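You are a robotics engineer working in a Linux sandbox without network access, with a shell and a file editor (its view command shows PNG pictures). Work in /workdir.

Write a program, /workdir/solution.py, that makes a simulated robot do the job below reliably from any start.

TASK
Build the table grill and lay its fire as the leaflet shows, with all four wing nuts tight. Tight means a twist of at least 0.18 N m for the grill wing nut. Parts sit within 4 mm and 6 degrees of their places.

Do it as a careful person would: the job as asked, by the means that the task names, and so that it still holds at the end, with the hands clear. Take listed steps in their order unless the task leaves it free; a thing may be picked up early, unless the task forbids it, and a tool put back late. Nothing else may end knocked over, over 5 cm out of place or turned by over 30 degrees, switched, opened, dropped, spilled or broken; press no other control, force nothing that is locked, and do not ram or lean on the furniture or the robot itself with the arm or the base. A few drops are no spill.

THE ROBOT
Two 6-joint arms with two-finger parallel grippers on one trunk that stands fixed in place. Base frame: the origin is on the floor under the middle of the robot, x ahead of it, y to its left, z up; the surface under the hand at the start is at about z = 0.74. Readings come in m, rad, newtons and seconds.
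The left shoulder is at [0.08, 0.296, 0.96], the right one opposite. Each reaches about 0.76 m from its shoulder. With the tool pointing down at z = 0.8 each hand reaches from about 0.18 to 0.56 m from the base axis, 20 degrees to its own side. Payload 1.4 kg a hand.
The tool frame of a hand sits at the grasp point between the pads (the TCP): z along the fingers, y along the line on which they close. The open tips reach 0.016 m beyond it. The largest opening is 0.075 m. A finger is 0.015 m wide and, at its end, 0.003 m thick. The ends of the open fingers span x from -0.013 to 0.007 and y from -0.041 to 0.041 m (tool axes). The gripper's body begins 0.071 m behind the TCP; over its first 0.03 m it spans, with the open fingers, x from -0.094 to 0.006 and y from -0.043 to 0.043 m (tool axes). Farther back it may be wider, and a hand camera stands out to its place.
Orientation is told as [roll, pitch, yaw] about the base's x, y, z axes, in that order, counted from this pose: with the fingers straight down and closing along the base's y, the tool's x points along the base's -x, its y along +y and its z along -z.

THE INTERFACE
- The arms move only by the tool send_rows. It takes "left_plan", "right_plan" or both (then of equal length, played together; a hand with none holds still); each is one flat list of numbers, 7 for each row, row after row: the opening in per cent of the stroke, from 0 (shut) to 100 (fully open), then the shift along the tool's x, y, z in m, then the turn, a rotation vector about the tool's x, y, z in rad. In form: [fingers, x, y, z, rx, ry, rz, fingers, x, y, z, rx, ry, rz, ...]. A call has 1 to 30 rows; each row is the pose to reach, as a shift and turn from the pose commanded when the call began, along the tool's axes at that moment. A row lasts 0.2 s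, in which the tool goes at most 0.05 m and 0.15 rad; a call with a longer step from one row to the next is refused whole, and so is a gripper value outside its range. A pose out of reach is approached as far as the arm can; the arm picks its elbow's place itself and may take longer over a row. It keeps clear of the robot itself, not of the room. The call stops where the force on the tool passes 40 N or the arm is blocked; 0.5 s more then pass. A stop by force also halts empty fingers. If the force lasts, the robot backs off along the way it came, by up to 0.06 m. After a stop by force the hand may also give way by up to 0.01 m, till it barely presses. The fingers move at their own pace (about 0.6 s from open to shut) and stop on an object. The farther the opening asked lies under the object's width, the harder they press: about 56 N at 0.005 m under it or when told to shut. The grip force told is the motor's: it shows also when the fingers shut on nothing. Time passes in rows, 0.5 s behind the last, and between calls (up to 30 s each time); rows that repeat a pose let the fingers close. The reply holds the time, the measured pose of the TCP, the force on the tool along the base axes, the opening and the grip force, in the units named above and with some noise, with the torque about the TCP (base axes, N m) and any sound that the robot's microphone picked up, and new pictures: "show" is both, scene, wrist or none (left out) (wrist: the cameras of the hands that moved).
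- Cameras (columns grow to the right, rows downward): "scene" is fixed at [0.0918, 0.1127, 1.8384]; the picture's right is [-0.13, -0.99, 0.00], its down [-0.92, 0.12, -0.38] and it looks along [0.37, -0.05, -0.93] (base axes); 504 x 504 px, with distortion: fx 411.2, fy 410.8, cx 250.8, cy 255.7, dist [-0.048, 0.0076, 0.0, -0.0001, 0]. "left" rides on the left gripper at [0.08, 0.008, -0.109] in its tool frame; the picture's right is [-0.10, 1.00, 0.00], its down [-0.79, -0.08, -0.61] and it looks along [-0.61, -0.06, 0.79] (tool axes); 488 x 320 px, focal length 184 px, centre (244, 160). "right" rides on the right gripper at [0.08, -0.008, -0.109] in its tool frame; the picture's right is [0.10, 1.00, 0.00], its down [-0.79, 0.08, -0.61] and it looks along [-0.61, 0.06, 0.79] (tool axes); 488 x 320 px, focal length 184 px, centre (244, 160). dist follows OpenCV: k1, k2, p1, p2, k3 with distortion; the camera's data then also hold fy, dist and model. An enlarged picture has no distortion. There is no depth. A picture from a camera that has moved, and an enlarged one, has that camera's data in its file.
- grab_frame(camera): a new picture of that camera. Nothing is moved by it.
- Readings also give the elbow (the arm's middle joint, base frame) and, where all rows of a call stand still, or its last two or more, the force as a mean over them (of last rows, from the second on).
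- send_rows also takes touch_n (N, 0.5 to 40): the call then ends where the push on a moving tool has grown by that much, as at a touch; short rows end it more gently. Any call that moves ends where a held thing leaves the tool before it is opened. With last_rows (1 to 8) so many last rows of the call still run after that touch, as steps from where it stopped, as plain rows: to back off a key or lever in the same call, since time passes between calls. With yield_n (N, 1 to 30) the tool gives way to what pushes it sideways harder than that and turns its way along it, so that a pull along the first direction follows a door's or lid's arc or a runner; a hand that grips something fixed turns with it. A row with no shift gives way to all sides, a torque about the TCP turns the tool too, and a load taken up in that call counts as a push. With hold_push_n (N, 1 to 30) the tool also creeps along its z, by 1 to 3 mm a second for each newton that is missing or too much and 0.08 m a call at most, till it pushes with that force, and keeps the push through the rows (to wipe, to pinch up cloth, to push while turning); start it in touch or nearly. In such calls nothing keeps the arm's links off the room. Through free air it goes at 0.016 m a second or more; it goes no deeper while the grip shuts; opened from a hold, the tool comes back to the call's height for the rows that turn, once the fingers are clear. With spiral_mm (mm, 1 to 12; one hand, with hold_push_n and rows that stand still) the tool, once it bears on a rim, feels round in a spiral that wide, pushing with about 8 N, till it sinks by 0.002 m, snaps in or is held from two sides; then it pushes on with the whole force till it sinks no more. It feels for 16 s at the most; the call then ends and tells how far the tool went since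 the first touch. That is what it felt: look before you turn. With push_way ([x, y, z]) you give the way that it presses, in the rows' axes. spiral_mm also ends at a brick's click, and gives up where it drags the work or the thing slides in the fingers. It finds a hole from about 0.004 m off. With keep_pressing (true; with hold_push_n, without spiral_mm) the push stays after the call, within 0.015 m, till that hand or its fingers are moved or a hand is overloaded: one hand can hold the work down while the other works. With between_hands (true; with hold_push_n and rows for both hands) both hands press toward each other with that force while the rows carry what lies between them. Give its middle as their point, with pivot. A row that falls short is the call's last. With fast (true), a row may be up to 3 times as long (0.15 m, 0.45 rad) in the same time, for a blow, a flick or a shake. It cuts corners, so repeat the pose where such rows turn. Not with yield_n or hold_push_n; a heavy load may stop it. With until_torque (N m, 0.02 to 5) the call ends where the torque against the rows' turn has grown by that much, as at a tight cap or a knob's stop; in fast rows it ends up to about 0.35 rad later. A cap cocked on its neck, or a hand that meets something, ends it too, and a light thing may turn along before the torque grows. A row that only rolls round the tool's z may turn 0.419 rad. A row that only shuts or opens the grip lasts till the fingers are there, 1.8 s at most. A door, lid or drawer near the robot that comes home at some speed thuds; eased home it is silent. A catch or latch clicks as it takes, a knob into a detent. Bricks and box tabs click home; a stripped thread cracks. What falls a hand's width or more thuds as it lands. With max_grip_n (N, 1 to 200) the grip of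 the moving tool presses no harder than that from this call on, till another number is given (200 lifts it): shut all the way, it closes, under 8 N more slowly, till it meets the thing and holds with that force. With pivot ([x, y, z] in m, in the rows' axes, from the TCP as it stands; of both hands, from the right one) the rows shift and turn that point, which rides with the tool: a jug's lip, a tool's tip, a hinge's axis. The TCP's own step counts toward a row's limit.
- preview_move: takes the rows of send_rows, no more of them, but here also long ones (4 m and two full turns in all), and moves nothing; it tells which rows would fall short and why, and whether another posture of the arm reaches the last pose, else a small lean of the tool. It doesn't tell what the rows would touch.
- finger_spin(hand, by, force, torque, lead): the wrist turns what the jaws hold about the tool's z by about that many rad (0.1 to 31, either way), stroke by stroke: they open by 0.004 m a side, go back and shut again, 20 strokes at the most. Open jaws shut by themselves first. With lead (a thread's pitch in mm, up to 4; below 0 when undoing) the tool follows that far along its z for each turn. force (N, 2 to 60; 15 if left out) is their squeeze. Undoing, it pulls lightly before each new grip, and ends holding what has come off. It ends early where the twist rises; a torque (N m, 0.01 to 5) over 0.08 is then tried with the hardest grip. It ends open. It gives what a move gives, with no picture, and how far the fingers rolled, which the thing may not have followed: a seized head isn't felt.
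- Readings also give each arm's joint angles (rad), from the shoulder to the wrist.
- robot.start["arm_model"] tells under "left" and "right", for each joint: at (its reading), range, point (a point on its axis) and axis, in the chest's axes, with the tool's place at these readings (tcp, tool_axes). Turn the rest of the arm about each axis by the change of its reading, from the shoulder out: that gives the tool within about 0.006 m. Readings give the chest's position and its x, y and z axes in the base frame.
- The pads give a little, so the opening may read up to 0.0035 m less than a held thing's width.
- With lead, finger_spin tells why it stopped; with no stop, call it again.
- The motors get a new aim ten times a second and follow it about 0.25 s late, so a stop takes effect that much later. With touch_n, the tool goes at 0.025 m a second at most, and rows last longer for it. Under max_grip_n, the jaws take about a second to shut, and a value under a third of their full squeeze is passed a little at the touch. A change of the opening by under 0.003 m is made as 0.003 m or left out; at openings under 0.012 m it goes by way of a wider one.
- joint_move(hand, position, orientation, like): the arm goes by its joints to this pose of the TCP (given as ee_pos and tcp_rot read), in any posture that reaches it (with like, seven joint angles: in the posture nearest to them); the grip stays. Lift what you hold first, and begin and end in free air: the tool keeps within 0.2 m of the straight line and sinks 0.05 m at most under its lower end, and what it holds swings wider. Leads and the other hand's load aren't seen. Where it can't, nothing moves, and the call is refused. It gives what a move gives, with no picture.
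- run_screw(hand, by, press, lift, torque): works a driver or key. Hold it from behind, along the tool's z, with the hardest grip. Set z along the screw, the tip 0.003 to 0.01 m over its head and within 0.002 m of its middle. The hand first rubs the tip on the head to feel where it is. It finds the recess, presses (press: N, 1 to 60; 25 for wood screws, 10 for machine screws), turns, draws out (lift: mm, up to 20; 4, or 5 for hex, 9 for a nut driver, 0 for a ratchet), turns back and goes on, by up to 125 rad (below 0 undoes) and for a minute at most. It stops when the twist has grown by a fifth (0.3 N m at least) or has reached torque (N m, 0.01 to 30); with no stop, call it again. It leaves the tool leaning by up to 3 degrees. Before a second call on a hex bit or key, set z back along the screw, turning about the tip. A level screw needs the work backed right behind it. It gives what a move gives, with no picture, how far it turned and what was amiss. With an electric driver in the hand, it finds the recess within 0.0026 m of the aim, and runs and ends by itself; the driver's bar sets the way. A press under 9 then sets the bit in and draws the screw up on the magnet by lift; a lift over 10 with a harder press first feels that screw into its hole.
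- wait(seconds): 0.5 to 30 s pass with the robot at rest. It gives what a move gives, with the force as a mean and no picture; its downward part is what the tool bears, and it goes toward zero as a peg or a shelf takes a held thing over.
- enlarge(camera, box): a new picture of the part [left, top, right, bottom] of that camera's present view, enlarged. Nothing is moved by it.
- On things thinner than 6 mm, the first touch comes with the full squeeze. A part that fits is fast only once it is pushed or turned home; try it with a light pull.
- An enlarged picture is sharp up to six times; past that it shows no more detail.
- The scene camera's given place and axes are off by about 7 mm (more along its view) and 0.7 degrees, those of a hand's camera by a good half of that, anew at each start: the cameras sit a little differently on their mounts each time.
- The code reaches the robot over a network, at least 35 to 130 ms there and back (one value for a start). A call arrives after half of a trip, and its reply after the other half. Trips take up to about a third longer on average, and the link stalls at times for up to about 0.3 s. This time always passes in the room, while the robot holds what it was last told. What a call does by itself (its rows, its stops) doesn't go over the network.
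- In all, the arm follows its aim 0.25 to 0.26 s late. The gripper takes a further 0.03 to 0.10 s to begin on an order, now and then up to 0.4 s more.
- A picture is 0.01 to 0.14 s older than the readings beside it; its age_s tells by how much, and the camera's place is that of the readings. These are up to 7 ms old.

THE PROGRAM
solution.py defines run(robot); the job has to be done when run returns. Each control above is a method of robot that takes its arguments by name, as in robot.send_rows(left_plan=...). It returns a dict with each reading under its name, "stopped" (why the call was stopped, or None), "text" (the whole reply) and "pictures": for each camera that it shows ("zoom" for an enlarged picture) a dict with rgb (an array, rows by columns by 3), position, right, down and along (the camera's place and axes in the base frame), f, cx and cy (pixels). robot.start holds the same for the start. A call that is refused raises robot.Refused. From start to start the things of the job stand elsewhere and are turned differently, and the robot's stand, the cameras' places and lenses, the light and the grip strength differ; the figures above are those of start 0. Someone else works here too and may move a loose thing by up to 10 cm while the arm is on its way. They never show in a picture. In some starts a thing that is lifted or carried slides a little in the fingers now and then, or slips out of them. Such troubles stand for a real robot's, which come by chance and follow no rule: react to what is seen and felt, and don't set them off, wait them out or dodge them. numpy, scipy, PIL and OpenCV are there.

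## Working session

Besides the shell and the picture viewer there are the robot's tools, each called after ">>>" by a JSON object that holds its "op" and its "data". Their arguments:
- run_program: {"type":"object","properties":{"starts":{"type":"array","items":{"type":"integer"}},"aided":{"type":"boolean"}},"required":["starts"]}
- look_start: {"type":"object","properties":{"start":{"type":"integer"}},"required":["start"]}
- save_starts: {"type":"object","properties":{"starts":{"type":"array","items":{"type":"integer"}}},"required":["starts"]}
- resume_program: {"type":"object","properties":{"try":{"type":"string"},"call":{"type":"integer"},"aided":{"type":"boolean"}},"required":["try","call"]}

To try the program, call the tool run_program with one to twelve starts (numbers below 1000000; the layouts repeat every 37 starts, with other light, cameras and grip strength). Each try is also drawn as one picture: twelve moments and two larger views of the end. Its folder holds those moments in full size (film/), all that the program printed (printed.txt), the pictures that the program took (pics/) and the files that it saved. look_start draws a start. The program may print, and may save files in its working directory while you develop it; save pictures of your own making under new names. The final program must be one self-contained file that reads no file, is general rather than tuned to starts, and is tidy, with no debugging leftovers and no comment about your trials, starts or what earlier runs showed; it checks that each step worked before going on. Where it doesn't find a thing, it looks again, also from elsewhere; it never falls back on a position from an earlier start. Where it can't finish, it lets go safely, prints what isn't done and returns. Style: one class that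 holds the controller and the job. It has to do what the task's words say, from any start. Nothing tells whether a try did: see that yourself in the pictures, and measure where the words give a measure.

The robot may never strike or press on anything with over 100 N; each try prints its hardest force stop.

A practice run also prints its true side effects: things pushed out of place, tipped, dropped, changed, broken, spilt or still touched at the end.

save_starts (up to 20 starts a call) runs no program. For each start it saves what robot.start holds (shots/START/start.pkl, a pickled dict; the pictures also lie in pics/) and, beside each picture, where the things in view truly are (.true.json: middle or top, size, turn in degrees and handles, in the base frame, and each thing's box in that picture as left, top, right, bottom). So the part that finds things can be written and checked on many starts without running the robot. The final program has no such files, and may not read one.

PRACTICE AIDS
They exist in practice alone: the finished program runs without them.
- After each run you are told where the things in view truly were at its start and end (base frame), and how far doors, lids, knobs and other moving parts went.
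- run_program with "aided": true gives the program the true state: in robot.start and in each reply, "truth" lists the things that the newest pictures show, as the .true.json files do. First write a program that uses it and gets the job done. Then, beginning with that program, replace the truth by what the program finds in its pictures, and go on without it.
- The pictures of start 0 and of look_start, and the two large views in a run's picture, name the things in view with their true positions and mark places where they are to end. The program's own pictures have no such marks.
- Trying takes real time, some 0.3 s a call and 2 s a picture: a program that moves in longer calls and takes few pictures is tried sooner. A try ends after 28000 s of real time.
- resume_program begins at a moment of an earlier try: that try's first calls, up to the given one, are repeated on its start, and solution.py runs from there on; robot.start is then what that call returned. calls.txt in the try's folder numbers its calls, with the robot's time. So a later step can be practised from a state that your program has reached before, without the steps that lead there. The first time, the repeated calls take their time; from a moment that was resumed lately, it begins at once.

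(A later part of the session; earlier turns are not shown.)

```bash
cd /workdir && cat src/8_work.py
```

```text
    # ------------------------------------------------------------ taking and setting

    def approach(self, plan, heights):
        """Bring the fingers to a part by these heights, looking at it on the way."""
        arm, part = plan.arm, plan.part
        planned = self.where(part)
        self.open_to(arm, plan.opening)
        self.tried.append((arm, planned @ plan.take))
        self.travel(arm, above(planned @ plan.take, heights[0] + HOVER / 2))
        for height in (*heights, None):
            stand = part.parent if part.parent is not self.plate else None
            view = self.picture_of(arm.camera, self.corners(part, stand or part), 0.01 + (height or 0))
            if part.parent:
                self.measure(view, part.parent, least=0.45, wide=True)
            fit = self.examine(view, part)
            if fit.score < KINDS[part.kind].seen and len(fit.points) > HIDDEN:
                self.forget(part)
                raise RuntimeError(f"the {part.kind} is not where it was")
            if norm(self.corners(part) - apply(planned, part.body.box)).max() > 0.016 and height:
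                raise RuntimeError(f"the {part.kind} lies elsewhere than planned")
            if height is not None:
                tool = above(self.where(part) @ plan.take, height)
                self.move(arm, tool, 0.5 if height else 0.3)
            if height:
                self.settle(arm, tool, JAWS, 0.003 if height > 0.02 else 0.0018, 0.3)

    def close_in(self, arm, tool, within):
        """Bring the open fingers, which are round a part, exactly to their pose."""
        self.settle(arm, tool, JAWS, within, tries=3)
        self.settle(arm, tool, JAWS, 0.003, tries=3)
        if self.miss(arm, tool, JAWS, 0.7) > 0.004:
            raise RuntimeError(f"the {arm.name} hand does not get into place")

    def grasp(self, plan):
        arm, part = plan.arm, plan.part
        plan.origin = self.where(part)
        self.close_in(arm, plan.origin @ plan.take, 0.0014)
        if part.kind == "shield" and plan.width > 0.02:  # its edges are so low that the fingers must bear on the table
            self.drive(arm, [arm.joints.q], learn=0, force=4 * self.where(arm.tool)[:3, 2] * (0, 0, 1))
        actual = inv(self.where(arm.tool)) @ plan.origin
        lean, squeeze = norm(rotvec(inv(plan.take) @ plan.hold)), KINDS[part.kind].squeeze
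        self.set_fingers(arm, 0, max_grip_n=14 + 35 * lean if part.kind == "shield" and lean > 0.01 else squeeze)
        if not max(plan.width - 0.0045, 0.0008) < arm.width < plan.width + 0.03 * lean + 0.003:
            self.unsettle(part, arm.camera)
            raise RuntimeError(f"the fingers missed the {part.kind}")
        # The pads centre the part and square it up; along them it stays where it was.
        slide = unstep(pose(-PAD) @ actual @ plan.hold @ pose(PAD)) * ALONG_PADS
        place = pose(PAD) @ step(slide) @ pose(-PAD) @ inv(plan.hold)
        self.put(part, arm.tool, place, spread_of((1.2, 0.6, 1), (40, 60, 25)), inv(place) @ pose(PAD))
        arm.held, arm.plan, arm.empty_bias = part, plan, arm.bias

    def draw_out(self, plan, stand):
        """Draw the held part up out of its stand, ever harder, or else leave it there.

        One that is held aslant jams there unless it is pressed upright just enough, so that push is varied. It is
        held lightly till it is out, since all these forces grow with the squeeze.
        """
        arm, start = plan.arm, self.where(plan.arm.tool)
        across = plan.origin[:3, 1] * np.sign((plan.take - plan.hold)[1, 2].round(3))
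        for n in range(64):
            squeeze = self.reply[f"{arm.name}_grip_force"]
            force = UP * min(1 + n, 0.1 * squeeze + 0.2 * n) + across * squeeze * 0.13 * (1 - np.cos(0.2 * n))
            self.move(arm, raised(start, 0.025), 0.25, learn=0, force=force)
            if (self.where(arm.tool) - start)[2, 3] > 0.024:
                return self.set_fingers(arm, 0, max_grip_n=KINDS[plan.part.kind].squeeze)
        self.move(arm, start, 0.25, learn=0)
        self.let_go(arm, stand)
        plan.part.place = inv(self.where(stand)) @ plan.origin
        raise RuntimeError(f"the {plan.part.kind} sticks in its stand")

    def take(self, plan):
        """Grip a part and lift it."""
        arm, part = plan.arm, plan.part
        stand = part.parent if part.parent is not self.plate else None
        self.approach(plan, (0.022, 0.0) if plan.opening > plan.width + 0.015 else (0.026, 0.014, 0.0))
        self.grasp(plan)
        part.seat = None
        if stand:
            self.draw_out(plan, stand)
        for _ in range(3 if stand else 1):
            self.withdraw(arm, 0.02 if stand else HOVER, learn=0.8)
            if abs(self.reply[f"{arm.name}_ft_torque"][2]) < 0.3:  # a twist shows that one end is still caught
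                break
        self.see_held(self.picture_of(arm.camera, self.corners(part)), arm)

    def see_held(self, view, arm):
        """Measure the part in an arm's fingers, in which it may have swung round or slid down. Gives the fit."""
        part, slid = arm.held, arm.width < arm.plan.width - 0.0045
        if self.pinched(part) and view.camera is arm.camera:
            return self.measure(view, part)
        fit = self.examine(view, part)
        if slid or fit.score < 0.45 and len(fit.points) > HIDDEN:
            places = [pose(PAD, (0, swing, 0)) @ pose(-PAD) @ part.place for swing in np.arange(-5, 6) * 0.25]
            places += [part.place @ flat(0, 0, -drop) for drop in np.arange(0.005, part.body.high[2] / 2, 0.005)]
            spread = spread_of(2, 60) * (ALONG_PADS if self.pinched(part) else 1)
            fit.score = self.best_of(view, part, [*places, inv(arm.plan.hold)], spread).score
            arm.plan.width = arm.width
        return fit

    def hand_over(self, giver, plan):
        """Pass the shield from one hand to that of a plan."""
        taker, part = plan.arm, plan.part
        self.travel(giver, plan.spot @ inv(part.place))
        self.see_held(self.picture_of(giver.camera, self.corners(part)), giver)
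        taker.opening = plan.opening
        self.travel(taker, self.where(part) @ raised(plan.take, HOVER))
        for back in (0.026, 0):
            self.measure(self.picture_of(taker.camera, self.corners(part), 0.02), part)
            tool = self.where(part) @ raised(plan.take, back)
            self.move(taker, tool, 0.3)
            self.settle(taker, tool, JAWS, 0.003)
        self.grasp(plan)
        giver.held, giver.bias = None, giver.empty_bias
        self.set_fingers(giver, STROKE)
        self.move(giver, self.where(giver.tool) @ pose(-HOVER * UP), 0.3)

    def drag(self, plan):
        """Draw a part over the table with the shut fingers behind one of its upper edges, and find it again."""
        arm, part = plan.arm, plan.part
        self.approach(plan, (0.006,))
        tool, way = raised(part.place @ plan.take, -HOOK), plan.shift / norm(plan.shift)
        goal = pose(plan.shift + way * HOOK / 2) @ tool
        stopped = self.move(arm, tool, 0.15, learn=0, force=-UP * plan.press / 2)
        for pull in (0.5, 2, 4):
            if not stopped and (goal - self.where(arm.tool))[:3, 3] @ way > 0.008:
                stopped = self.move(arm, goal, 0.15, learn=0, force=way * pull + (0.4 * way - UP) * plan.press)
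        self.drive(arm, [arm.joints.q], learn=0)
        before, part.place = part.place, flat(*(self.where(arm.tool) - tool)[:2, 3], 0) @ part.place
        self.withdraw(arm, 0.03)
        self.forget(part, False)
        self.search([part.kind], True)
        if any(norm((other.place - before)[:2, 3]) < 0.004 for other in self.loose(part.kind)):
            raise RuntimeError(f"the {part.kind} does not follow the fingers")

    def withdraw(self, arm, height=0.04, learn=0.3):
        """Lift the hand or, if it is caught, draw it back along its fingers."""
        tool = self.where(arm.tool)
        if self.move(arm, self.lifted(arm, tool, tool[2, 3] + height), 0.35, learn=learn):
            self.move(arm, tool @ pose((0, 0, -height)), 0.2, learn=0)

    def steer(self, arm, seat, shift):
        """The tool's pose at which the held part has this shift from its seat."""
        return pose(shift) @ self.goal(arm.held.kind, seat) @ inv(arm.held.place)

    def sight(self, arm, seat):
        """Measure the held part and what it is to meet in one view. Tells whether the grill was seen."""
        part = arm.held
        view = self.picture_of(arm.camera, self.corners(part, self.plate))
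        fit = None if self.pinched(part) else self.see_held(view, arm)
        seen = self.measure(view, self.plate, least=0.45, wide=True).score > 0.45
        seen |= any([self.measure(view, guide).score > 0.6 for guide in self.guides(part.kind, seat)])
        if self.pinched(part):
            for camera in self.arms[arm.side > 0].camera, self.scene:
                side = self.picture_of(camera, self.corners(part, self.plate), 0.015, zoom=5)
                if self.measure(side, self.plate, least=0.45, wide=True).score > 0.45:
                    if self.see_held(side, arm).score > SEEN:
                        self.see_held(view, arm)
                        return seen
            fit = self.see_held(view, arm)
        if fit.score < 0.4 and len(fit.points) > HIDDEN:
            raise RuntimeError(f"the {part.kind} is not seen in the fingers")
        return seen

    def offset(self, arm, seat):
        """The held part's step from its seat, in the axes of the room."""
        goal, actual = self.goal(arm.held.kind, seat), self.where(arm.held)
        return np.r_[(actual - goal)[:3, 3], rotvec(actual @ inv(goal))]

    def hover(self, plan, shift):
        """Line the held part up at this shift from its seat."""
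        arm, part = plan.arm, plan.part
        foot, play = apply(part.place, part.body.box[:4]), KINDS[part.kind].play * MM
        self.move(arm, self.steer(arm, plan.seat, shift), speed=0.3)
        for _ in range(2):
            self.sight(arm, plan.seat)
            tool = self.steer(arm, plan.seat, shift)
            if self.settle(arm, tool, foot, play, 0.3, 3):
                return
            if self.miss(arm, tool, foot, 0.3) > 0.007:
                raise RuntimeError(f"the {part.kind} is caught over its place")
        self.settle(arm, tool, foot, play + 0.0007, 0.3, 4)

    def lower(self, plan, shift, speed=0.1):
        """Lower the held part toward this shift from its seat. Gives the step from the seat that is then seen."""
        self.move(plan.arm, self.steer(plan.arm, plan.seat, shift), speed, learn=0)
        swing = plan.part.body.high[:2].max() * np.array([60, 350, 60])  # a long part gives way where it lands
        self.doubt(plan.part, spread_of((0.2, 0, 0.2), swing), inv(plan.part.place) @ pose(PAD))
        self.sight(plan.arm, plan.seat)
        return self.offset(plan.arm, plan.seat)

    def enter(self, plan):
        """Bring the held part into what guides it; each try that lands beside it teaches the next its aim.

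        A leg that lands on its socket's rim also shows by how much its distance from the camera is misjudged.
        """
        part, this = plan.part, KINDS[plan.part.kind]
        lead = touch = this.lead * MM
        aside, error, foot = np.zeros(2), np.zeros(3), this.body.box[:4]
        for attempt in range(10):
            self.hover(plan, error + (*aside, touch + 0.004 + 0.02 * this.body.high[0]))
            offset = self.lower(plan, error + (*aside, touch - this.push * MM))
            off = apply(inv(pose(error) @ self.goal(part.kind, plan.seat)) @ self.where(part), foot) - foot
            lined_up = abs(off[:, :2]).max() < this.play * MM
            inside = off[:, 2].max() < lead - 0.0022 or lined_up and off[:, 2].min() < lead - 0.003
            if inside and (this.guided or norm(offset[:2]) < 0.0015 + 0.0002 * attempt):
                return offset
            if offset[2] > lead + 0.012 and attempt:
                break
            touch = np.clip(offset[2], lead, lead + 0.004)
            dither = 0.0002 * min(attempt, 5) * np.array([np.cos(2.4 * attempt), np.sin(2.4 * attempt)])
            aside = np.clip(aside - 0.6 * (offset[:2] - error[:2] - dither), -0.003, 0.003)
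            if attempt % 3 == 2 and this.body.high[0] > 0.06:
                self.unsettle(part, plan.arm.camera)
            if part.kind == "leg" and offset[2] < lead + 0.0025:
                ray = (self.where(part) - self.where(plan.arm.camera))[:3, 3]
                error = 0.8 * (offset[2] - lead) * ray / ray[2]
        raise RuntimeError(f"the {part.kind} does not go in")

    def set_in(self, plan):
        """Carry the held part to its seat and set it down there."""
        arm, name = plan.arm, plan.part.kind
        clear, foot = UP * KINDS[name].clear * MM, apply(plan.part.place, plan.part.body.box[:4])
        self.tried.append((arm, self.goal(name, plan.seat) @ plan.hold))
        self.travel(arm, self.steer(arm, plan.seat, clear))
        if not self.sight(arm, plan.seat):
            self.find_plate()
            self.travel(arm, self.steer(arm, plan.seat, clear))
        self.settle(arm, self.steer(arm, plan.seat, clear), foot, 0.005, 0.3, 2)
        offset, rest = self.enter(plan), THREAD if name == "nut" else 0
        if offset[2] > rest + 0.02:
            offset = self.lower(plan, UP * (rest + 0.008), 0.2)
        within = 0.005 if name == "shield" else 0.0035 if KINDS[name].guided else 0.0026
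        for depth, over in ((0.002, 0.0015), (0.007, 0.0015), (0.014, 0.002), (0.025, 0.003)):
            if offset[2] > rest + (over if KINDS[name].guided else 0.003) and norm(offset[:2]) < within:
                offset = self.lower(plan, UP * (rest - depth), 0.12)
        if abs(offset[2] - rest) > 0.003 or norm(offset[:2]) > within:
            raise RuntimeError(f"the {name} does not go home")

    def let_go(self, arm, parent):
        """End any push and open the fingers; the part is then thought to stay on this parent where it is."""
        part = arm.held
        self.put(part, parent, inv(self.where(parent)) @ self.where(part), spread_of(1.2, (15, 15, 30)))
        arm.held, arm.bias = None, arm.empty_bias
        self.drive(arm, [arm.joints.q], learn=0)
        self.set_fingers(arm, arm.plan.release)

    def set_down(self, arm, spot, rest=np.eye(4)):
        """Put the held part down on a spot in this rest; from one that only leans, it tips upright."""
        part = arm.held
        self.travel(arm, raised(spot @ rest @ inv(part.place), 0.025))
        self.look(arm.camera, part)
        self.move(arm, raised(spot @ rest @ inv(part.place), -0.005), speed=0.15, learn=0)
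        self.let_go(arm, None)
        found = part.place @ inv(rest)
        self.lay(part, flat(*found[:2, 3], spot[2, 3], yaw_of(found)) @ (rest if rest[2, 2] < 0.5 else np.eye(4)))
        self.withdraw(arm)

    def put_aside(self, arm):
        """Set the held part down on the free spot that its grip reaches best, or else where it was taken."""
< truncated lines 260-264 >
...self.strain(arm, tools, 0.025)
            for i in np.argsort(costs)[:300]:
                if costs[i] < np.inf and hand_clearance(tools[i], arm.plan.release, cloud) > 0.001:
                    return self.set_down(arm, spots[i])
        self.set_down(arm, arm.plan.origin)

    def leave(self, plan):
        """Let go of a part on its seat, and see that it sits there."""
        arm, part = plan.arm, plan.part
        self.let_go(arm, self.plate)
        part.seat, part.turned, part.tight = plan.seat, 0.0, False
        part.place = flat(*part.place[:2, 3], plan.seat[2, 3] + THREAD * (part.kind == "nut"), yaw_of(part.place))
        self.withdraw(arm)
        if not self.sitting(arm, [part]):
            self.inspect([part])

    def sitting(self, arm, parts):
        """Those of these parts that a hand's camera clearly sees on their seats."""
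        view = self.picture_of(arm.camera, self.corners(*parts, self.plate))
        self.measure(view, self.plate, least=0.45, wide=True)
        for part in parts:
            part.score = self.examine(view, part).score
        return [part for part in parts if part.score > 0.62 and not self.astray(part)]

    def astray(self, part):
        """Whether a part is farther from its seat than it may be, with a margin for the error of seeing."""
        goals, weights = [self.goal(part.kind, part.seat)], np.ones(3)
        if not KINDS[part.kind].guided:
            grate, weights = self.all("grate")[0], np.array([1, 1, 0.5])
            goals = [base @ part.seat for base in (self.where(self.plate), self.where(grate) @ inv(grate.seat))]
        for goal in goals:
            off = inv(goal) @ self.where(part)
            moves = apply(off, part.body.box) - part.body.box
            shift, turn = moves.mean(0), rotvec(off) * (1, 1, part.kind not in ("nut", "lighter"))
            if part.kind == "nut":
                shift[2] = max(shift[2] - THREAD, 0)
            if norm(shift * weights) > 0.0032 or norm(turn) > 0.085 or np.ptp(moves[:, 2]) > 0.0036:
                return True
        return False

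    def inspect(self, parts):
        """Look at seated parts from above; one that is off its seat, or gone, counts as loose again."""
        for distance in (0.22, 0.27):
            arm = parts and self.visit(self.corners(*parts).mean(0), distance)
            if arm:
                good = self.sitting(arm, parts)
                parts = [part for part in parts if part not in good]
        for part in parts:
            if part.score < 0.45:
                self.forget(part)
            elif self.astray(part):
                part.seat = None
            else:
                continue
            raise RuntimeError(f"the {part.kind} does not sit in its place")

    # ------------------------------------------------------------ the wing nuts

    def widest_stroke(self, nut):
        """The arm, the tilt and the first and last yaw with which a hand can turn a nut farthest."""
        centre, cloud, choices = apply(self.where(nut), NUT_GRIP), self.cloud(nut), []
        cloud = cloud[cloud[:, 2] > centre[2] - 0.008]
        for arm in self.arms:
            yaws = np.arctan2(*(centre - arm.foot[:3, 3])[1::-1]) + np.arange(2.4, -2.4, -0.1)
            for tilt in np.arange(0, 0.7, 0.11):
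                tools = np.array([tool_pose(centre, yaw, tilt) @ pose(-PAD) for yaw in yaws])
                low, high = [leeway(self.posture(arm, raised(tools, lift))) for lift in (0, 0.02)]
                reached = (low > 0.04) & (high > 0)
                free = [fits and hand_clearance(tool, 0.046, cloud) > 0.004 for fits, tool in zip(reached, tools)]
                for first, last in np.flatnonzero(np.diff([False, *free, False])).reshape(-1, 2):
                    span = yaws[first] - yaws[last - 1]
                    spare = max(span - 3.5, 0) / 2
                    choices.append((min(span, 3.5) - tilt, arm, tilt, yaws[first] - spare, yaws[last - 1] + spare))
        if not choices:
            raise RuntimeError("a wing nut cannot be reached")
        return max(choices, key=lambda choice: choice[0])[1:]

    def twist(self, arm, nut, tilt, first, last, lift=0.0, speed=1.0, **options):
        """Turn the tool about a nut's stud from one yaw to another."""
        centre = apply(self.where(nut), NUT_GRIP) + UP * lift
        tools = [tool_pose(centre, yaw, tilt) @ pose(-PAD) for yaw in np.linspace(first, last, 25)[1:]]
        return self.drive(arm, self.posture(arm, np.array(tools)), speed, learn=0, **options)

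    def hand_yaw(self, arm, near):
        T = self.where(arm.tool)
        return near + wrap(np.arctan2(-T[0, 1], T[1, 1]) - near)

    def find_wings(self, arm, nut):
        """See how a nut stands on its stud."""
        view = self.picture_of(arm.camera, self.corners(nut), 0.045)
        self.measure(view, self.plate, least=0.45)
        self.put(nut, self.plate, flat(*nut.place[:3, 3], yaw_of(nut.place)), spread_of(0.8, (10, 10, 80)))
        if self.examine(view, nut, False).score < SEEN:
            self.withdraw(arm, 0.025)
            self.inspect([nut])
            raise RuntimeError("a wing nut was lost from sight")

    def stroke(self, arm, nut, tilt, first, last):
        """Turn the gripped nut on. Tells whether it has come tight."""
        quick = nut.turned + first - last < TURNS - 2
        stopped = self.twist(arm, nut, tilt, first, last, -0.001, 2.8 if quick else 0.8, fast=quick, until_torque=0.22)
        for _ in range(8 if stopped else 0):
            yaw = self.hand_yaw(arm, (first + last) / 2)
            if yaw < last + 0.05:
                break
            self.twist(arm, nut, tilt, yaw, yaw - 0.12, speed=0.4)
            if self.reply[f"{arm.name}_ft_torque"][2] > TIGHT:
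                return True
        return False

    def tighten(self, nut):
        """Turn a nut down its thread, stroke by stroke, till it bears the twist."""
        arm, tilt, top, bottom = self.widest_stroke(nut)
        yaw = None
        for _ in range(70):
            # The pads take the hub or the wings' tips, whichever lets the stroke begin sooner.
            wings = yaw_of(self.where(nut))
            quarters = np.floor((top + 0.2 - wings) / (PI / 2))
            first = min(wings + quarters * PI / 2, top)
            last = max(bottom, first - PI if top - first < 0.5 else top - 0.15 - PI)
            arm.opening = 0.048
            if yaw is None:
                self.travel(arm, raised(tool_pose(apply(self.where(nut), NUT_GRIP), first, tilt) @ pose(-PAD), 0.02))
            else:
                self.twist(arm, nut, tilt, yaw, first, 0.003, 2.8, fast=True)
            self.find_wings(arm, nut)
            grip = tool_pose(apply(self.where(nut), NUT_GRIP), first, tilt) @ pose(-PAD)
            if yaw is None:
                self.settle(arm, raised(grip, 0.02), JAWS, 0.003, 0.3)
            self.move(arm, grip, speed=0.4)
            self.close_in(arm, grip, 0.0024 if nut.turned else 0.0014)
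            self.set_fingers(arm, 0, max_grip_n=200)
            first = self.hand_yaw(arm, first)
            tight = self.stroke(arm, nut, tilt, first, last)
            yaw = self.hand_yaw(arm, (first + last) / 2)
            nut.turned += first - yaw
            nut.place = nut.place @ flat(0, 0, (yaw - first) / (2 * PI) * MM, yaw - first)
            arm.opening = 0.048
            self.drive(arm, [arm.joints.q], learn=0)
            if tight:
                self.withdraw(arm, 0.025)
                self.find_wings(arm, nut)
                if nut.place[2, 3] < nut.seat[2, 3] + 0.002:
                    nut.tight = True
                    return
                yaw = None
        raise RuntimeError("a wing nut does not come tight")

    # ------------------------------------------------------------ the job

    def prepare(self):
        """Find the things and learn the errors of the arms and the cameras."""
        self.survey(list(self.missing()))
        self.search(["plate"], sweeps=2)
        if not self.plate:
            raise RuntimeError("the foot plate is not found")
        for arm in self.arms:
            self.calibrate(arm)
        for stand in self.all("leg stand") + self.all("shield stand"):
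            self.scan(stand.place[:2, 3], list(self.missing()))
        self.search(list(self.missing()))

    def find_pockets(self, bowl):
        """See from near by on which side the bowl has its pockets."""
        arm = self.visit(self.where(bowl)[:3, 3], 0.25) or self.visit(self.where(bowl)[:3, 3], 0.32)
        view = self.picture_of(arm.camera if arm else self.scene, self.corners(bowl), 0.03)
        self.measure(view, bowl, wide=True)
        if self.best_of(view, bowl, [bowl.place, bowl.place @ flat(0, 0, 0, PI)], np.zeros(6)).score < SEEN:
            self.forget(bowl)
            raise RuntimeError("the bowl is not where it was")

    def give_up_on(self, name):
        """Forget the loose parts of a kind, to find them anew."""
        for part in self.due(name):
            self.forget(part)
        raise RuntimeError(f"no grip brings the {name} to its place")

    def mount(self, plan):
        """Take a part and put it in its place, trying anew from above if it does not go in."""
        self.take(plan)
        if plan.then:
            self.hand_over(plan.arm, plan.then)
            plan = plan.then
        for left in range(10 if plan.part.kind == "shield" else 3)[::-1]:
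            try:
                self.set_in(plan)
                break
            except RuntimeError:
                if not (left and plan.arm.held):
                    raise
                self.withdraw(plan.arm, KINDS[plan.part.kind].clear * MM - 0.01)
        self.leave(plan)

    def make_room(self):
        """Move a part that could not be gripped with the grill standing beside it. Tells whether there was one."""
        near = [part for name in ORDER[3:-1] for part in self.loose(name)
                if self.drags < 6 and norm((part.place - self.plate.place)[:2, 3]) < 0.21]
        for part in near:
            if not self.plan(part, [part.place], 0, limit=3, others=self.foreseen(part)):
                plan = self.plan(part, [part.place], 0, limit=3)
                drag = not plan and self.distance(part.place[:3, 3]) < 0.45 and self.plan_drag(part)
                self.drags += bool(plan or drag)
                if plan:
                    self.take(plan)
                    self.put_aside(plan.arm)
                elif drag:
                    self.drag(drag)
                if plan or drag:
                    return True
        return False

    def shift_on(self, name):
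        """Bring a loose part to its place or, where no grip does that well, to one from where it goes better."""
        if name == "bowl":
            self.find_pockets(self.loose(name)[0])
        for part in self.loose(name):
            if part.parent is None and part.place[2, 2] < 0.5 and len(KINDS[name].rolls) > 1:
                self.face_up(part)
        fallen = name == "shield" and self.loose(name)[0].parent is None
        plan = self.plan_pickup(self.loose(name)[0]) if fallen else self.plan_step(name)
        relay = name != "shield" and self.plan_relay(name, plan)
        if not (plan or relay):
            relay = next(filter(None, map(self.plan_turn, self.due(name))), None)
        handy = any(way.cost < 18 - 10 * self.where(way.part)[2, 2] + 2 * self.drags for way in (plan, relay) if way)
        hard = [part for part in self.due(name) if part.parent is None and not handy]
        strides = (0.01,) if plan or relay else (0.01, 0.025)
        drag = next(filter(None, (self.plan_drag(part, stride) for stride in strides for part in hard)), None)
        if drag:
            self.drags += 1
            self.drag(drag)
        elif relay:
            self.take(relay)
            self.set_down(relay.arm, relay.spot, relay.rest)
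        elif plan:
            self.mount(plan)
            self.drags = 0
        else:
            self.give_up_on(name)

    def advance(self, name):
        """Do the next piece of work in the step for a kind of part. Tells whether the step is done."""
        seated = [part for part in self.all(name) if part.seat is not None]
        slack = [part for part in seated if name == "nut" and not part.tight]
        if slack:
            self.tighten(slack[0])
        elif len(seated) == len(KINDS[name].seats):
            self.inspect(self.all("log") + seated if name == "lighter" else [])
            return True
        elif not self.loose(name):
            self.search([other for other in self.missing() if other.startswith(name)], True, 2)
            if not self.loose(name):
                self.phantoms = []
                raise RuntimeError(f"the {name} is not found")
        elif seated or name != "leg" or not self.make_room():
            self.shift_on(name)
            self.tried = []
        return False

    def recover(self):
        """After a trouble: free the hands, lift them clear, and look for what has gone astray."""
        for arm in self.arms:
            if arm.held:
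                self.withdraw(arm, 0.02)
                self.put_aside(arm)
            elif not arm.parked:
                self.set_fingers(arm, max(arm.opening, arm.width + 0.01))
                self.withdraw(arm, 0.03)
        self.search([name for name, _ in self.clues], True)

    def build(self):
        """Work through the leaflet. Gives the steps that are not done."""
        left, troubles, troubled, ready = ORDER, 0, False, False
        for _ in range(150):
            try:
                if troubled:
                    self.recover()
                troubled = False
                if not ready:
                    self.prepare()
                    ready = True
                # A step whose part has left its seat again is taken up anew.
                undone = [name for name in ORDER if name in left or self.loose(name) or name in self.missing()]
                if self.advance(undone[0]):
                    left, troubles = undone[1:], 0
            except (RuntimeError, ValueError, self.robot.Refused) as trouble:
                print(f"Trouble: {trouble}")
                troubles, troubled = troubles + 1, True
            if not left or troubles > 12:
                break
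        return left

    def finish(self):
        """Set down what a hand may still hold, and take both hands clear."""
        for arm, action in product(self.arms, (self.put_aside, self.park)):
            try:
                if arm.held or action == self.park:
                    action(arm)
            except (RuntimeError, ValueError, self.robot.Refused) as trouble:
                print(f"Trouble: {trouble}")


def run(robot):
    builder = GrillBuilder(robot)
    left = builder.build()
    builder.finish()
    print(f"Not done: {', '.join(left)}." if left else "The grill is built and its fire is laid.")
```

```bash
cd /workdir && cat src/5_job.py
```

```text
# ---------------------------------------------------------------- the controller and the job

class GrillBuilder:
    """Keeps the estimate of robot and parts, moves the arms and carries out the leaflet's steps.

    A frame has a parent (none for the room), a place in it, and a slice of the filter's covariance.
    """

    def __init__(self, robot):
        self.robot = robot
        self.frames, self.things, self.cov = [], [], np.zeros((0, 0))
        self.plate, self.reply, self.drags = None, robot.start, 0
        self.sites, self.clues, self.phantoms, self.tried = [], [], [], []
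        self.scene = self.add_frame("scene", None, told_pose(robot.start["pictures"]["scene"]), spread_of(7, 12))
        self.arms = [self.add_arm(name, side) for name, side in (("left", 1), ("right", -1))]
        self.add_thing("trunk", None, np.eye(4), spread_of(0.1, 0.1))

    # ------------------------------------------------------------ the estimate

    def add_frame(self, name, parent, place, spread, **more):
        first = len(self.cov)
        self.cov = block_diag(self.cov, np.diag(np.square(spread)))
        self.frames.append(Bag(at=slice(first, len(self.cov)), name=name, parent=parent, place=place, **more))
        return self.frames[-1]

    def add_thing(self, name, parent, place, spread):
        self.things.append(self.add_frame(f"{name} {len(self.frames)}", parent, place, spread, kind=name,
                                          body=KINDS[name].body, seat=None, turned=0.0, tight=False))
        return self.things[-1]

    def add_arm(self, name, side):
        start = self.robot.start
        foot = pose(np.add(start["chest position"], start["arm_model"][name]["point"][0]))
        told = self.told_tool(start, name)
        mount = inv(told) @ told_pose(start["pictures"][name])
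        q = joints_for(inv(foot) @ told)
        base = self.add_frame(f"{name} base", None, foot, spread_of(3, 10))
        joints = self.add_frame(f"{name} joints", base, None, JOINT_ERRORS.ravel(), q=q, errors=np.zeros((4, 6)))
        tool = self.add_frame(f"{name} tool", joints, np.eye(4), spread_of(5, 35))
        camera = self.add_frame(name, tool, mount, spread_of((3, 3, 6), 6))
        return Bag(name=name, side=side, foot=foot, mount=mount, base=base, joints=joints, tool=tool, camera=camera,
                   aim=None, bias=np.zeros(6), friction=FRICTION, opening=STROKE, width=start[f"{name}_grip_width"],
                   held=None, plan=None, empty_bias=None, parked=False)

    @staticmethod
    def told_tool(reply, name):
        return pose(reply[f"{name}_ee_pos"], Rotation.from_euler("xyz", reply[f"{name}_tcp_rot"]).as_matrix()) @ DOWN

    def where(self, frame):
        """A frame's pose in the room."""
        if frame is None:
            return np.eye(4)
        if frame.place is None:
            return self.where(frame.parent) @ chain(frame.q + self.joint_error(frame))[0]
        return self.where(frame.parent) @ frame.place

    @staticmethod
    def joint_error(joints):
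        return (joints.errors * error_weights(joints.q)).sum(0)

    def influence(self, frame):
        """How each of the filter's errors moves a frame, as a step of the room."""
        if frame is None:
            return np.zeros((6, len(self.cov)))
        moves = self.influence(frame.parent)
        if frame.place is None:
            _, points, axes = chain(frame.q + self.joint_error(frame))
            turns = carry(self.where(frame.parent)) @ np.c_[np.cross(points, axes), axes].T
            moves[:, frame.at] = np.hstack([turns * weights for weights in error_weights(frame.q)])
        else:
            moves[:, frame.at] = carry(self.where(frame))
        return moves

    def correct(self, change):
        for frame in self.frames:
            if frame.place is None:
                frame.errors = frame.errors + change[frame.at].reshape(4, 6)
            else:
                frame.place = frame.place @ step(change[frame.at])

    def doubt(self, frame, spread, about=np.eye(4)):
        """Add uncertainty to a frame, given at a pose in its own axes."""
        moves = carry(about) * spread
        self.cov[frame.at, frame.at] += moves @ moves.T

    def put(self, frame, parent, place, spread, about=np.eye(4)):
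        """Start the estimate of a frame anew."""
        frame.parent, frame.place = parent, place
        self.cov[frame.at] = self.cov[:, frame.at] = 0
        self.doubt(frame, spread, about)

    def lay(self, thing, place, within=3):
        """Start the estimate of a thing anew as lying on the table, within so many mm of a pose."""
        self.put(thing, None, place, spread_of((within, within, 0.2), (2, 2, 50)), pose(turn=place[:3, :3].T))

    def note_posture(self, arm, told):
        """Take a new reading of the tool; the passing joint errors fade with the way that was gone."""
        joints = arm.joints
        q = joints_for(inv(arm.foot) @ told)
        if np.isnan(q).any():
            return
        keep = np.repeat(np.exp(-abs(q - joints.q).sum() / np.array([np.inf, np.inf, 1.0, 0.006])), 6)
        joints.q, joints.errors = q, joints.errors * keep.reshape(4, 6)
        self.cov[joints.at] *= keep[:, None]
        self.cov[:, joints.at] *= keep
        self.cov[joints.at, joints.at] += np.diag(JOINT_ERRORS.ravel() ** 2 * (1 - keep ** 2))

    # ------------------------------------------------------------ seeing

    def picture(self, camera, box, zoom):
        """A view of a box of a camera's picture, pieced together from enlargements."""
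        size = np.array(self.robot.start["pictures"][camera.name]["rgb"].shape[1::-1])
        low, high = np.clip(box, 0, size)
        tile = np.ceil(size / np.clip((size / np.maximum(high - low, 1)).min(), zoom, 5.9))
        spare = np.maximum(tile - (high - low), 0) / 2
        first, last = np.clip([low - spare, high + spare - tile], 0, size - tile)
        counts = np.ceil((last - first - 4).clip(0) / (tile - 6)).astype(int) + 1
        tiles = [self.robot.enlarge(camera=camera.name, box=[int(n) for n in (u, v, u + tile[0], v + tile[1])])
                 ["pictures"]["zoom"] for u in np.linspace(first[0], last[0], counts[0])
                 for v in np.linspace(first[1], last[1], counts[1])]
        view = view_of(tiles)
        view.camera = camera
        for arm in self.arms:
            if camera is arm.camera:
                self.note_posture(arm, view.told @ inv(arm.mount))
        return view

    def picture_of(self, camera, points, margin=0.008, zoom=1.9):
        """A view that holds these points of the room as far as the camera sees them."""
        lens = self.robot.start["pictures"][camera.name]
        seen = apply(inv(self.where(camera)), points)
        pixels = project(Bag(f=lens["f"], centre=np.array([lens["cx"], lens["cy"]])), seen)
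        border = margin * lens["f"] / max(seen[:, 2].mean(), 0.1) + 2
        low, high = pixels.min(0) - border, pixels.max(0) + border
        if camera is not self.scene:
            high[1] = min(high[1], 240)
        return self.picture(camera, (low, high), zoom)

    def screens(self, camera, without=()):
        """What may stand in a camera's way: the things and the hands."""
        back = inv(self.where(camera))
        found = [(thing.body, back @ self.where(thing), 0.0003) for thing in self.things if thing not in without]
        for arm in self.arms:
            tool = back @ self.where(arm.tool)
            if arm.tool not in without:
                found += [(body, tool @ place, 0.001) for body, place in zip(FINGERS, finger_places(arm.width))]
                found.append((HOUSING if camera is arm.camera else PALM, tool, 0.002))
            if camera is not arm.camera and not arm.parked:
                _, points, axes = chain(arm.joints.q)
                for start, end in zip(points[1:3], points[2:4]):
                    along = (end - start) / norm(end - start)
                    limb = pose(start, np.c_[along, axes[1], np.cross(along, axes[1])])
                    found.append((LIMB, back @ arm.foot @ limb, 0))
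        return found

    def group(self, thing):
        """A thing with all that rides on it."""
        return [thing] + [other for other in self.things if other.parent is thing]

    def pinched(self, frame):
        """Whether a frame is the shield, held by its faces: its hand sees it on edge, and it can only slide flat."""
        return any(arm.held is frame and frame.kind == "shield" and arm.width < 0.02 for arm in self.arms)

    def fit(self, view, frame, items, screens):
        """Fit items to a view, within what the estimate allows for their frame."""
        eye, T = self.where(view.camera), self.where(frame)
        moves = carry(inv(T)) @ (self.influence(frame) - self.influence(view.camera))
        corners = np.vstack([apply(place, body.box) for body, place in items])
        ray = np.r_[corners.mean(0) - apply(inv(T), eye[:3, 3]), 0, 0, 0]
        size = norm(np.ptp(corners, axis=0))
        # The models are good to a tenth of a millimetre or two, which tells the more on the distance.
        blur = 0.0002 + 0.0003 * norm(ray)
        noise = np.diag(np.r_[[blur] * 3, [blur / size] * 3] ** 2) + np.outer(ray, ray) * (blur / size) ** 2
        if self.pinched(frame) and frame.parent is view.camera.parent:
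            noise += np.diag(spread_of((10, 0, 10), (0, 200, 0)) ** 2)
        spread = np.linalg.cholesky(moves @ self.cov @ moves.T + noise)
        fit = align(view, items, inv(eye) @ T, spread, screens)
        fit.gain = self.cov @ moves.T @ np.linalg.inv(spread).T
        fit.step = spread @ fit.moved
        return fit

    def measure(self, view, frame, items=None, least=SEEN, wide=False):
        """Update the estimate by a frame's fit in a view. Gives the fit; its score is under least if it failed.

        With wide, a doubtful fit is tried again as if the thing had shifted and the arm erred more than is usual.
        """
        members = [frame] if items else self.group(frame)
        items = items or [(part.body, np.eye(4) if part is frame else part.place) for part in members]
        screens = self.screens(view.camera, members)
        fit = self.fit(view, frame, items, screens)
        if wide and fit.score < 0.7:
            before = self.cov.copy()
            self.unsettle(frame, view.camera)
            second = self.fit(view, frame, items, screens)
            if second.score > max(fit.score + 0.07, least) and len(second.points) > 0.6 * len(fit.points):
                fit = second
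            else:
                self.cov = before
        # After a long step the fit is repeated, since the filter is linear only over short ones.
        if fit.score >= least and (norm(fit.step[:3]) > 0.004 or norm(fit.step[3:]) > 0.03):
            self.correct(fit.gain @ fit.moved)
            fit = self.fit(view, frame, items, self.screens(view.camera, members))
        if fit.score >= least:
            self.correct(fit.gain @ fit.moved)
            self.cov -= fit.gain @ (np.eye(6) - np.linalg.inv(fit.information)) @ fit.gain.T
        return fit

    def unsettle(self, thing, camera):
        """Allow for a thing's having slid in the fingers or on its support, and for an unusual error of the arm."""
        for arm in self.arms:
            if thing is arm.held:
                spread = spread_of((3, 1, 3), (50, 100, 50)) * (ALONG_PADS if self.pinched(thing) else 1)
                return self.doubt(thing, spread, inv(thing.place) @ pose(PAD))
        spread = spread_of(2, 50) if thing.parent else spread_of((3, 3, 0.2), (2, 2, 40))
        self.doubt(thing, spread, pose(turn=self.where(thing)[:3, :3].T))
        for arm in self.arms:
            if camera is arm.camera:
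                slow = arm.joints.at.start + np.arange(12, 18)
                self.cov[slow, slow] += 0.008 ** 2

    def corners(self, *things):
        return np.vstack([apply(self.where(thing), thing.body.box) for thing in things])

    def look(self, camera, thing, margin=0.008):
        """Picture a thing and measure it. Gives the fit."""
        return self.measure(self.picture_of(camera, self.corners(thing), margin), thing, wide=True)

    # ------------------------------------------------------------ moving

    def call(self, control, **arguments):
        reply = self.reply = getattr(self.robot, control)(**arguments)
        for arm in self.arms:
            self.note_posture(arm, self.told_tool(reply, arm.name))
            arm.width = reply[f"{arm.name}_grip_width"]
        for arm in self.arms:
            if arm.held and (arm.width < 0.0007 or "left the tool" in (reply["stopped"] or "")):
                arm.aim, part = None, arm.held
                self.forget(part)
                raise RuntimeError(f"the {part.kind} slipped out of the fingers")
        return reply

    def posture(self, arm, tool):
        """The joint readings at which the tool truly has this pose, or these poses."""
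        q = joints_for(inv(self.where(arm.base)) @ tool @ inv(arm.tool.place), 0.008)
        return q - self.joint_error(arm.joints)

    def tools_at(self, arm, postures):
        base, error = self.where(arm.base), self.joint_error(arm.joints)
        return np.array([base @ chain(q + error)[0] @ arm.tool.place for q in postures])

    def anchor(self, arm):
        """Give the arm its aim outright, since rows count from a command that may have drifted from it.

        After a stop, the aim is where the arm stands.
        """
        if arm.aim is None:
            arm.aim = np.clip(arm.joints.q + arm.bias, *LIMITS)
        T = arm.foot @ chain(arm.aim)[0] @ DOWN
        with suppress(self.robot.Refused):
            self.call("joint_move", hand=arm.name, position=T[:3, 3].tolist(),
                      orientation=Rotation.from_matrix(T[:3, :3]).as_euler("xyz").tolist())

    def send(self, arm, aims, **options):
        """Send one row for each of these aims of the joints. Gives the reason if the robot stopped them."""
        if arm.aim is None:
            self.anchor(arm)
        scale = 3 if options.get("fast") else 1
        path, aims = [arm.aim], np.clip(aims, LIMITS[0] + 0.01, LIMITS[1] - 0.01)
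        for aim, length in zip(aims, row_lengths([arm.aim, *aims], 0.047 * scale, 0.143 * scale)):
            path += list(np.linspace(path[-1], aim, int(length) + 2)[1:])
        for first in range(0, len(path) - 1, 30):
            start = inv(chain(path[first])[0])
            rows = [(100 * arm.opening / STROKE, *unstep(start @ chain(q)[0])) for q in path[first + 1:][:30]]
            reply = self.call("send_rows", **{f"{arm.name}_plan": np.ravel(rows).tolist()}, **options)
            if reply["stopped"] or "out of reach" in reply["text"]:
                arm.aim = None
                return reply["stopped"] or "out of reach"
        arm.aim = path[-1]
        return None

    def drive(self, arm, postures, speed=1.0, learn=0.3, force=(0, 0, 0), **options):
        """Follow a path of postures; each moving joint is aimed ahead by what its friction holds it back."""
        if arm.aim is None:
            self.anchor(arm)
        arm.parked = False
        start = trail = arm.joints.q
        aims, play = [], 0.0012
        for q in paced([start, *postures], speed):
            trail = np.clip(trail, q - play, q + play)
            aims.append(q + arm.bias + arm.friction * (q - trail) / play + bearing(q, force))
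        stopped = self.send(arm, aims, **options)
        if not stopped:
            miss = np.where(abs(q - start) > 0.01, q - arm.joints.q, 0).clip(-0.05 * learn, 0.05 * learn)
            arm.bias = np.clip(arm.bias + learn * miss, -0.06, 0.06)
            if not arm.held:
                arm.friction = np.clip(arm.friction + 0.1 * miss * (q - trail) / play, 0.4 * FRICTION, 2 * FRICTION)
        return stopped

    def straight(self, arm, tool, start=None):
        """Postures along the straight way of the tool to a pose."""
        start = self.where(arm.tool) if start is None else start
        way = unstep(inv(start) @ tool)
        count = int(max(norm(way[:3]) / 0.01, norm(way[3:]) / 0.08)) + 1
        return self.posture(arm, between(start, tool, np.arange(1, count + 1) / count))

    def move(self, arm, tool, speed=0.5, **options):
        """Move the tool straight to a pose."""
        postures = self.straight(arm, tool)
        if leeway(postures).min() < -0.03:
            raise RuntimeError(f"the {arm.name} arm cannot reach its aim")
        return self.drive(arm, postures, speed, **options)

    def nudge(self, arm, tool, points, upward):
        """Bring points of the tool's frame to where that pose has them, by as few joints as pays."""
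        _, pivots, axes = chain(arm.joints.q + self.joint_error(arm.joints))
        back = inv(self.where(arm.base))
        here = apply(back @ self.where(arm.tool), points)
        weights = np.array([1, 1, upward]) / np.sqrt(len(points))
        miss = ((apply(back @ tool, points) - here) * weights).ravel()
        levers = np.array([(np.cross(axis, here - pivot) * weights).ravel() for pivot, axis in zip(pivots, axes)]).T
        choices = []
        for joints in (np.arange(1, 64)[:, None] >> np.arange(6)) & 1:
            used = levers * joints
            change = np.linalg.solve(used.T @ used + 0.01 ** 2 * np.eye(6), used.T @ miss)
            change = (np.clip(arm.joints.q + change, *LIMITS) - arm.joints.q) * joints
            choices.append((norm(miss - used @ change) ** 2 + ((used * LANDING) ** 2).sum() / 2, change))
        return self.drive(arm, [arm.joints.q + min(choices, key=lambda choice: choice[0])[1]])

    def miss(self, arm, tool, points, upward):
        """How far points of the tool's frame are at most from where that pose has them."""
        return norm((apply(tool, points) - apply(self.where(arm.tool), points)) * (1, 1, upward)).max()

    def settle(self, arm, tool, points, within, upward=1.0, tries=5):
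        """Nudge till no point is farther than this from its place. Tells whether that was so from the first."""
        for done in range(tries):
            miss = self.miss(arm, tool, points, upward)
            if miss < within:
                return done == 0
            if done == 1 and miss > 0.003:
                self.anchor(arm)
            self.nudge(arm, tool, points, upward)
        return False

    def set_fingers(self, arm, opening, **options):
        arm.opening = float(np.clip(opening, 0, STROKE))
        if arm.aim is None:
            self.anchor(arm)
        return self.send(arm, [arm.aim], **options)

    def cloud(self, *without):
        """Points on the known things."""
        return np.vstack([apply(self.where(thing), thing.body.cloud) for thing in self.things if thing not in without])

    def hazards(self, arm):
        """Points that a travelling hand keeps clear of; it stays high while a tall thing is not yet found."""
        clouds = [apply(self.where(other.tool), hand_cloud(other.width)) for other in self.arms
                  if other is not arm and other.held]
        if not (self.all("leg stand") and self.all("shield stand")):
            clouds.append(np.mgrid[0.42:0.75:0.01, -0.3:0.5:0.01, 0.835:0.84:0.01].reshape(3, -1).T)
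        return np.vstack([self.cloud(arm.held), *clouds])

    def lifted(self, arm, tool, level):
        """The tool raised to a level, and drawn toward the arm's foot if it cannot get there otherwise."""
        top = above(tool, max(level - tool[2, 3], 0))
        inward = (arm.foot - tool)[:3, 3] * (1, 1, 0)
        for pull in np.arange(0, 0.16, 0.015):
            for lean in (0, 0.15, 0.3):
                turn = pose(turn=lean * np.cross(UP, inward) / norm(inward))
                near = pose(top[:3, 3] + pull * inward / norm(inward), (turn @ top)[:3, :3])
                if leeway(self.posture(arm, near)) > 0.02:
                    return near
        return tool

    def route(self, arm, goal, room=0.02):
        """The lowest way through free air to a posture."""
        ends = self.tools_at(arm, [arm.joints.q, goal])
        cloud = self.hazards(arm)
        load = arm.held and (arm.held.body, arm.held.place)
        width, routes = max(arm.width, arm.opening), []
        for level in (TABLE, *(ends[:, 2, 3].min() + np.arange(0.02, 0.2, 0.025))):
            tops = [self.lifted(arm, end, level) for end in ends]
            path = [arm.joints.q, *self.straight(arm, tops[0], ends[0]), *self.straight(arm, tops[1], ends[1])[::-1]]
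            path = np.array([*path, goal])
            path = fine(path[leeway(path) > -0.05], 0.05)
            tools = self.tools_at(arm, path)
            rooms = np.array([hand_clearance(tool, width, cloud, load, room) for tool in tools])
            away = [norm((tools - end)[:, :2, 3]) for end in ends]
            needs = np.minimum(min(rooms[0], 0.005) + 0.4 * away[0], min(rooms[-1], 0.005) + 0.4 * away[1])
            routes.append(((rooms - needs.clip(None, room)).min(), path))
            if routes[-1][0] > -0.002:
                break
        spare, path = max(routes, key=lambda route: route[0])
        if spare < -0.8 * room:
            raise RuntimeError(f"the {arm.name} arm has no free way")
        return path[1:]

    def open_to(self, arm, opening):
        """Choose the opening for the next move; fingers that would meet something on their way are lifted first."""
        tool, cloud = self.where(arm.tool), self.cloud()
        if min(hand_clearance(tool, width, cloud) for width in np.linspace(arm.width, opening, 8)) < 0.002:
            self.withdraw(arm, 0.03)
        arm.opening = opening

    def travel(self, arm, tool):
        """Take the tool through free air to a pose, with the other arm out of the way unless it holds a part."""
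        self.park(*(other for other in self.arms if other is not arm and not other.held))
        goal = self.posture(arm, tool)
        if leeway(goal) < -0.045:
            raise RuntimeError(f"the {arm.name} arm cannot reach its aim")
        stopped = self.drive(arm, self.route(arm, goal))
        if stopped:
            raise RuntimeError(f"the {arm.name} arm was stopped on its way: {stopped}")
        self.anchor(arm)

    def park(self, *arms):
        """Swing arms aside, with their cameras turned to the table."""
        for arm in arms:
            if not arm.parked:
                aside = np.array([1.5 * arm.side, 0.2, 0.15, -0.35, -0.55 * arm.side, -1.9 * arm.side])
                arm.parked = not self.drive(arm, self.route(arm, aside))
```

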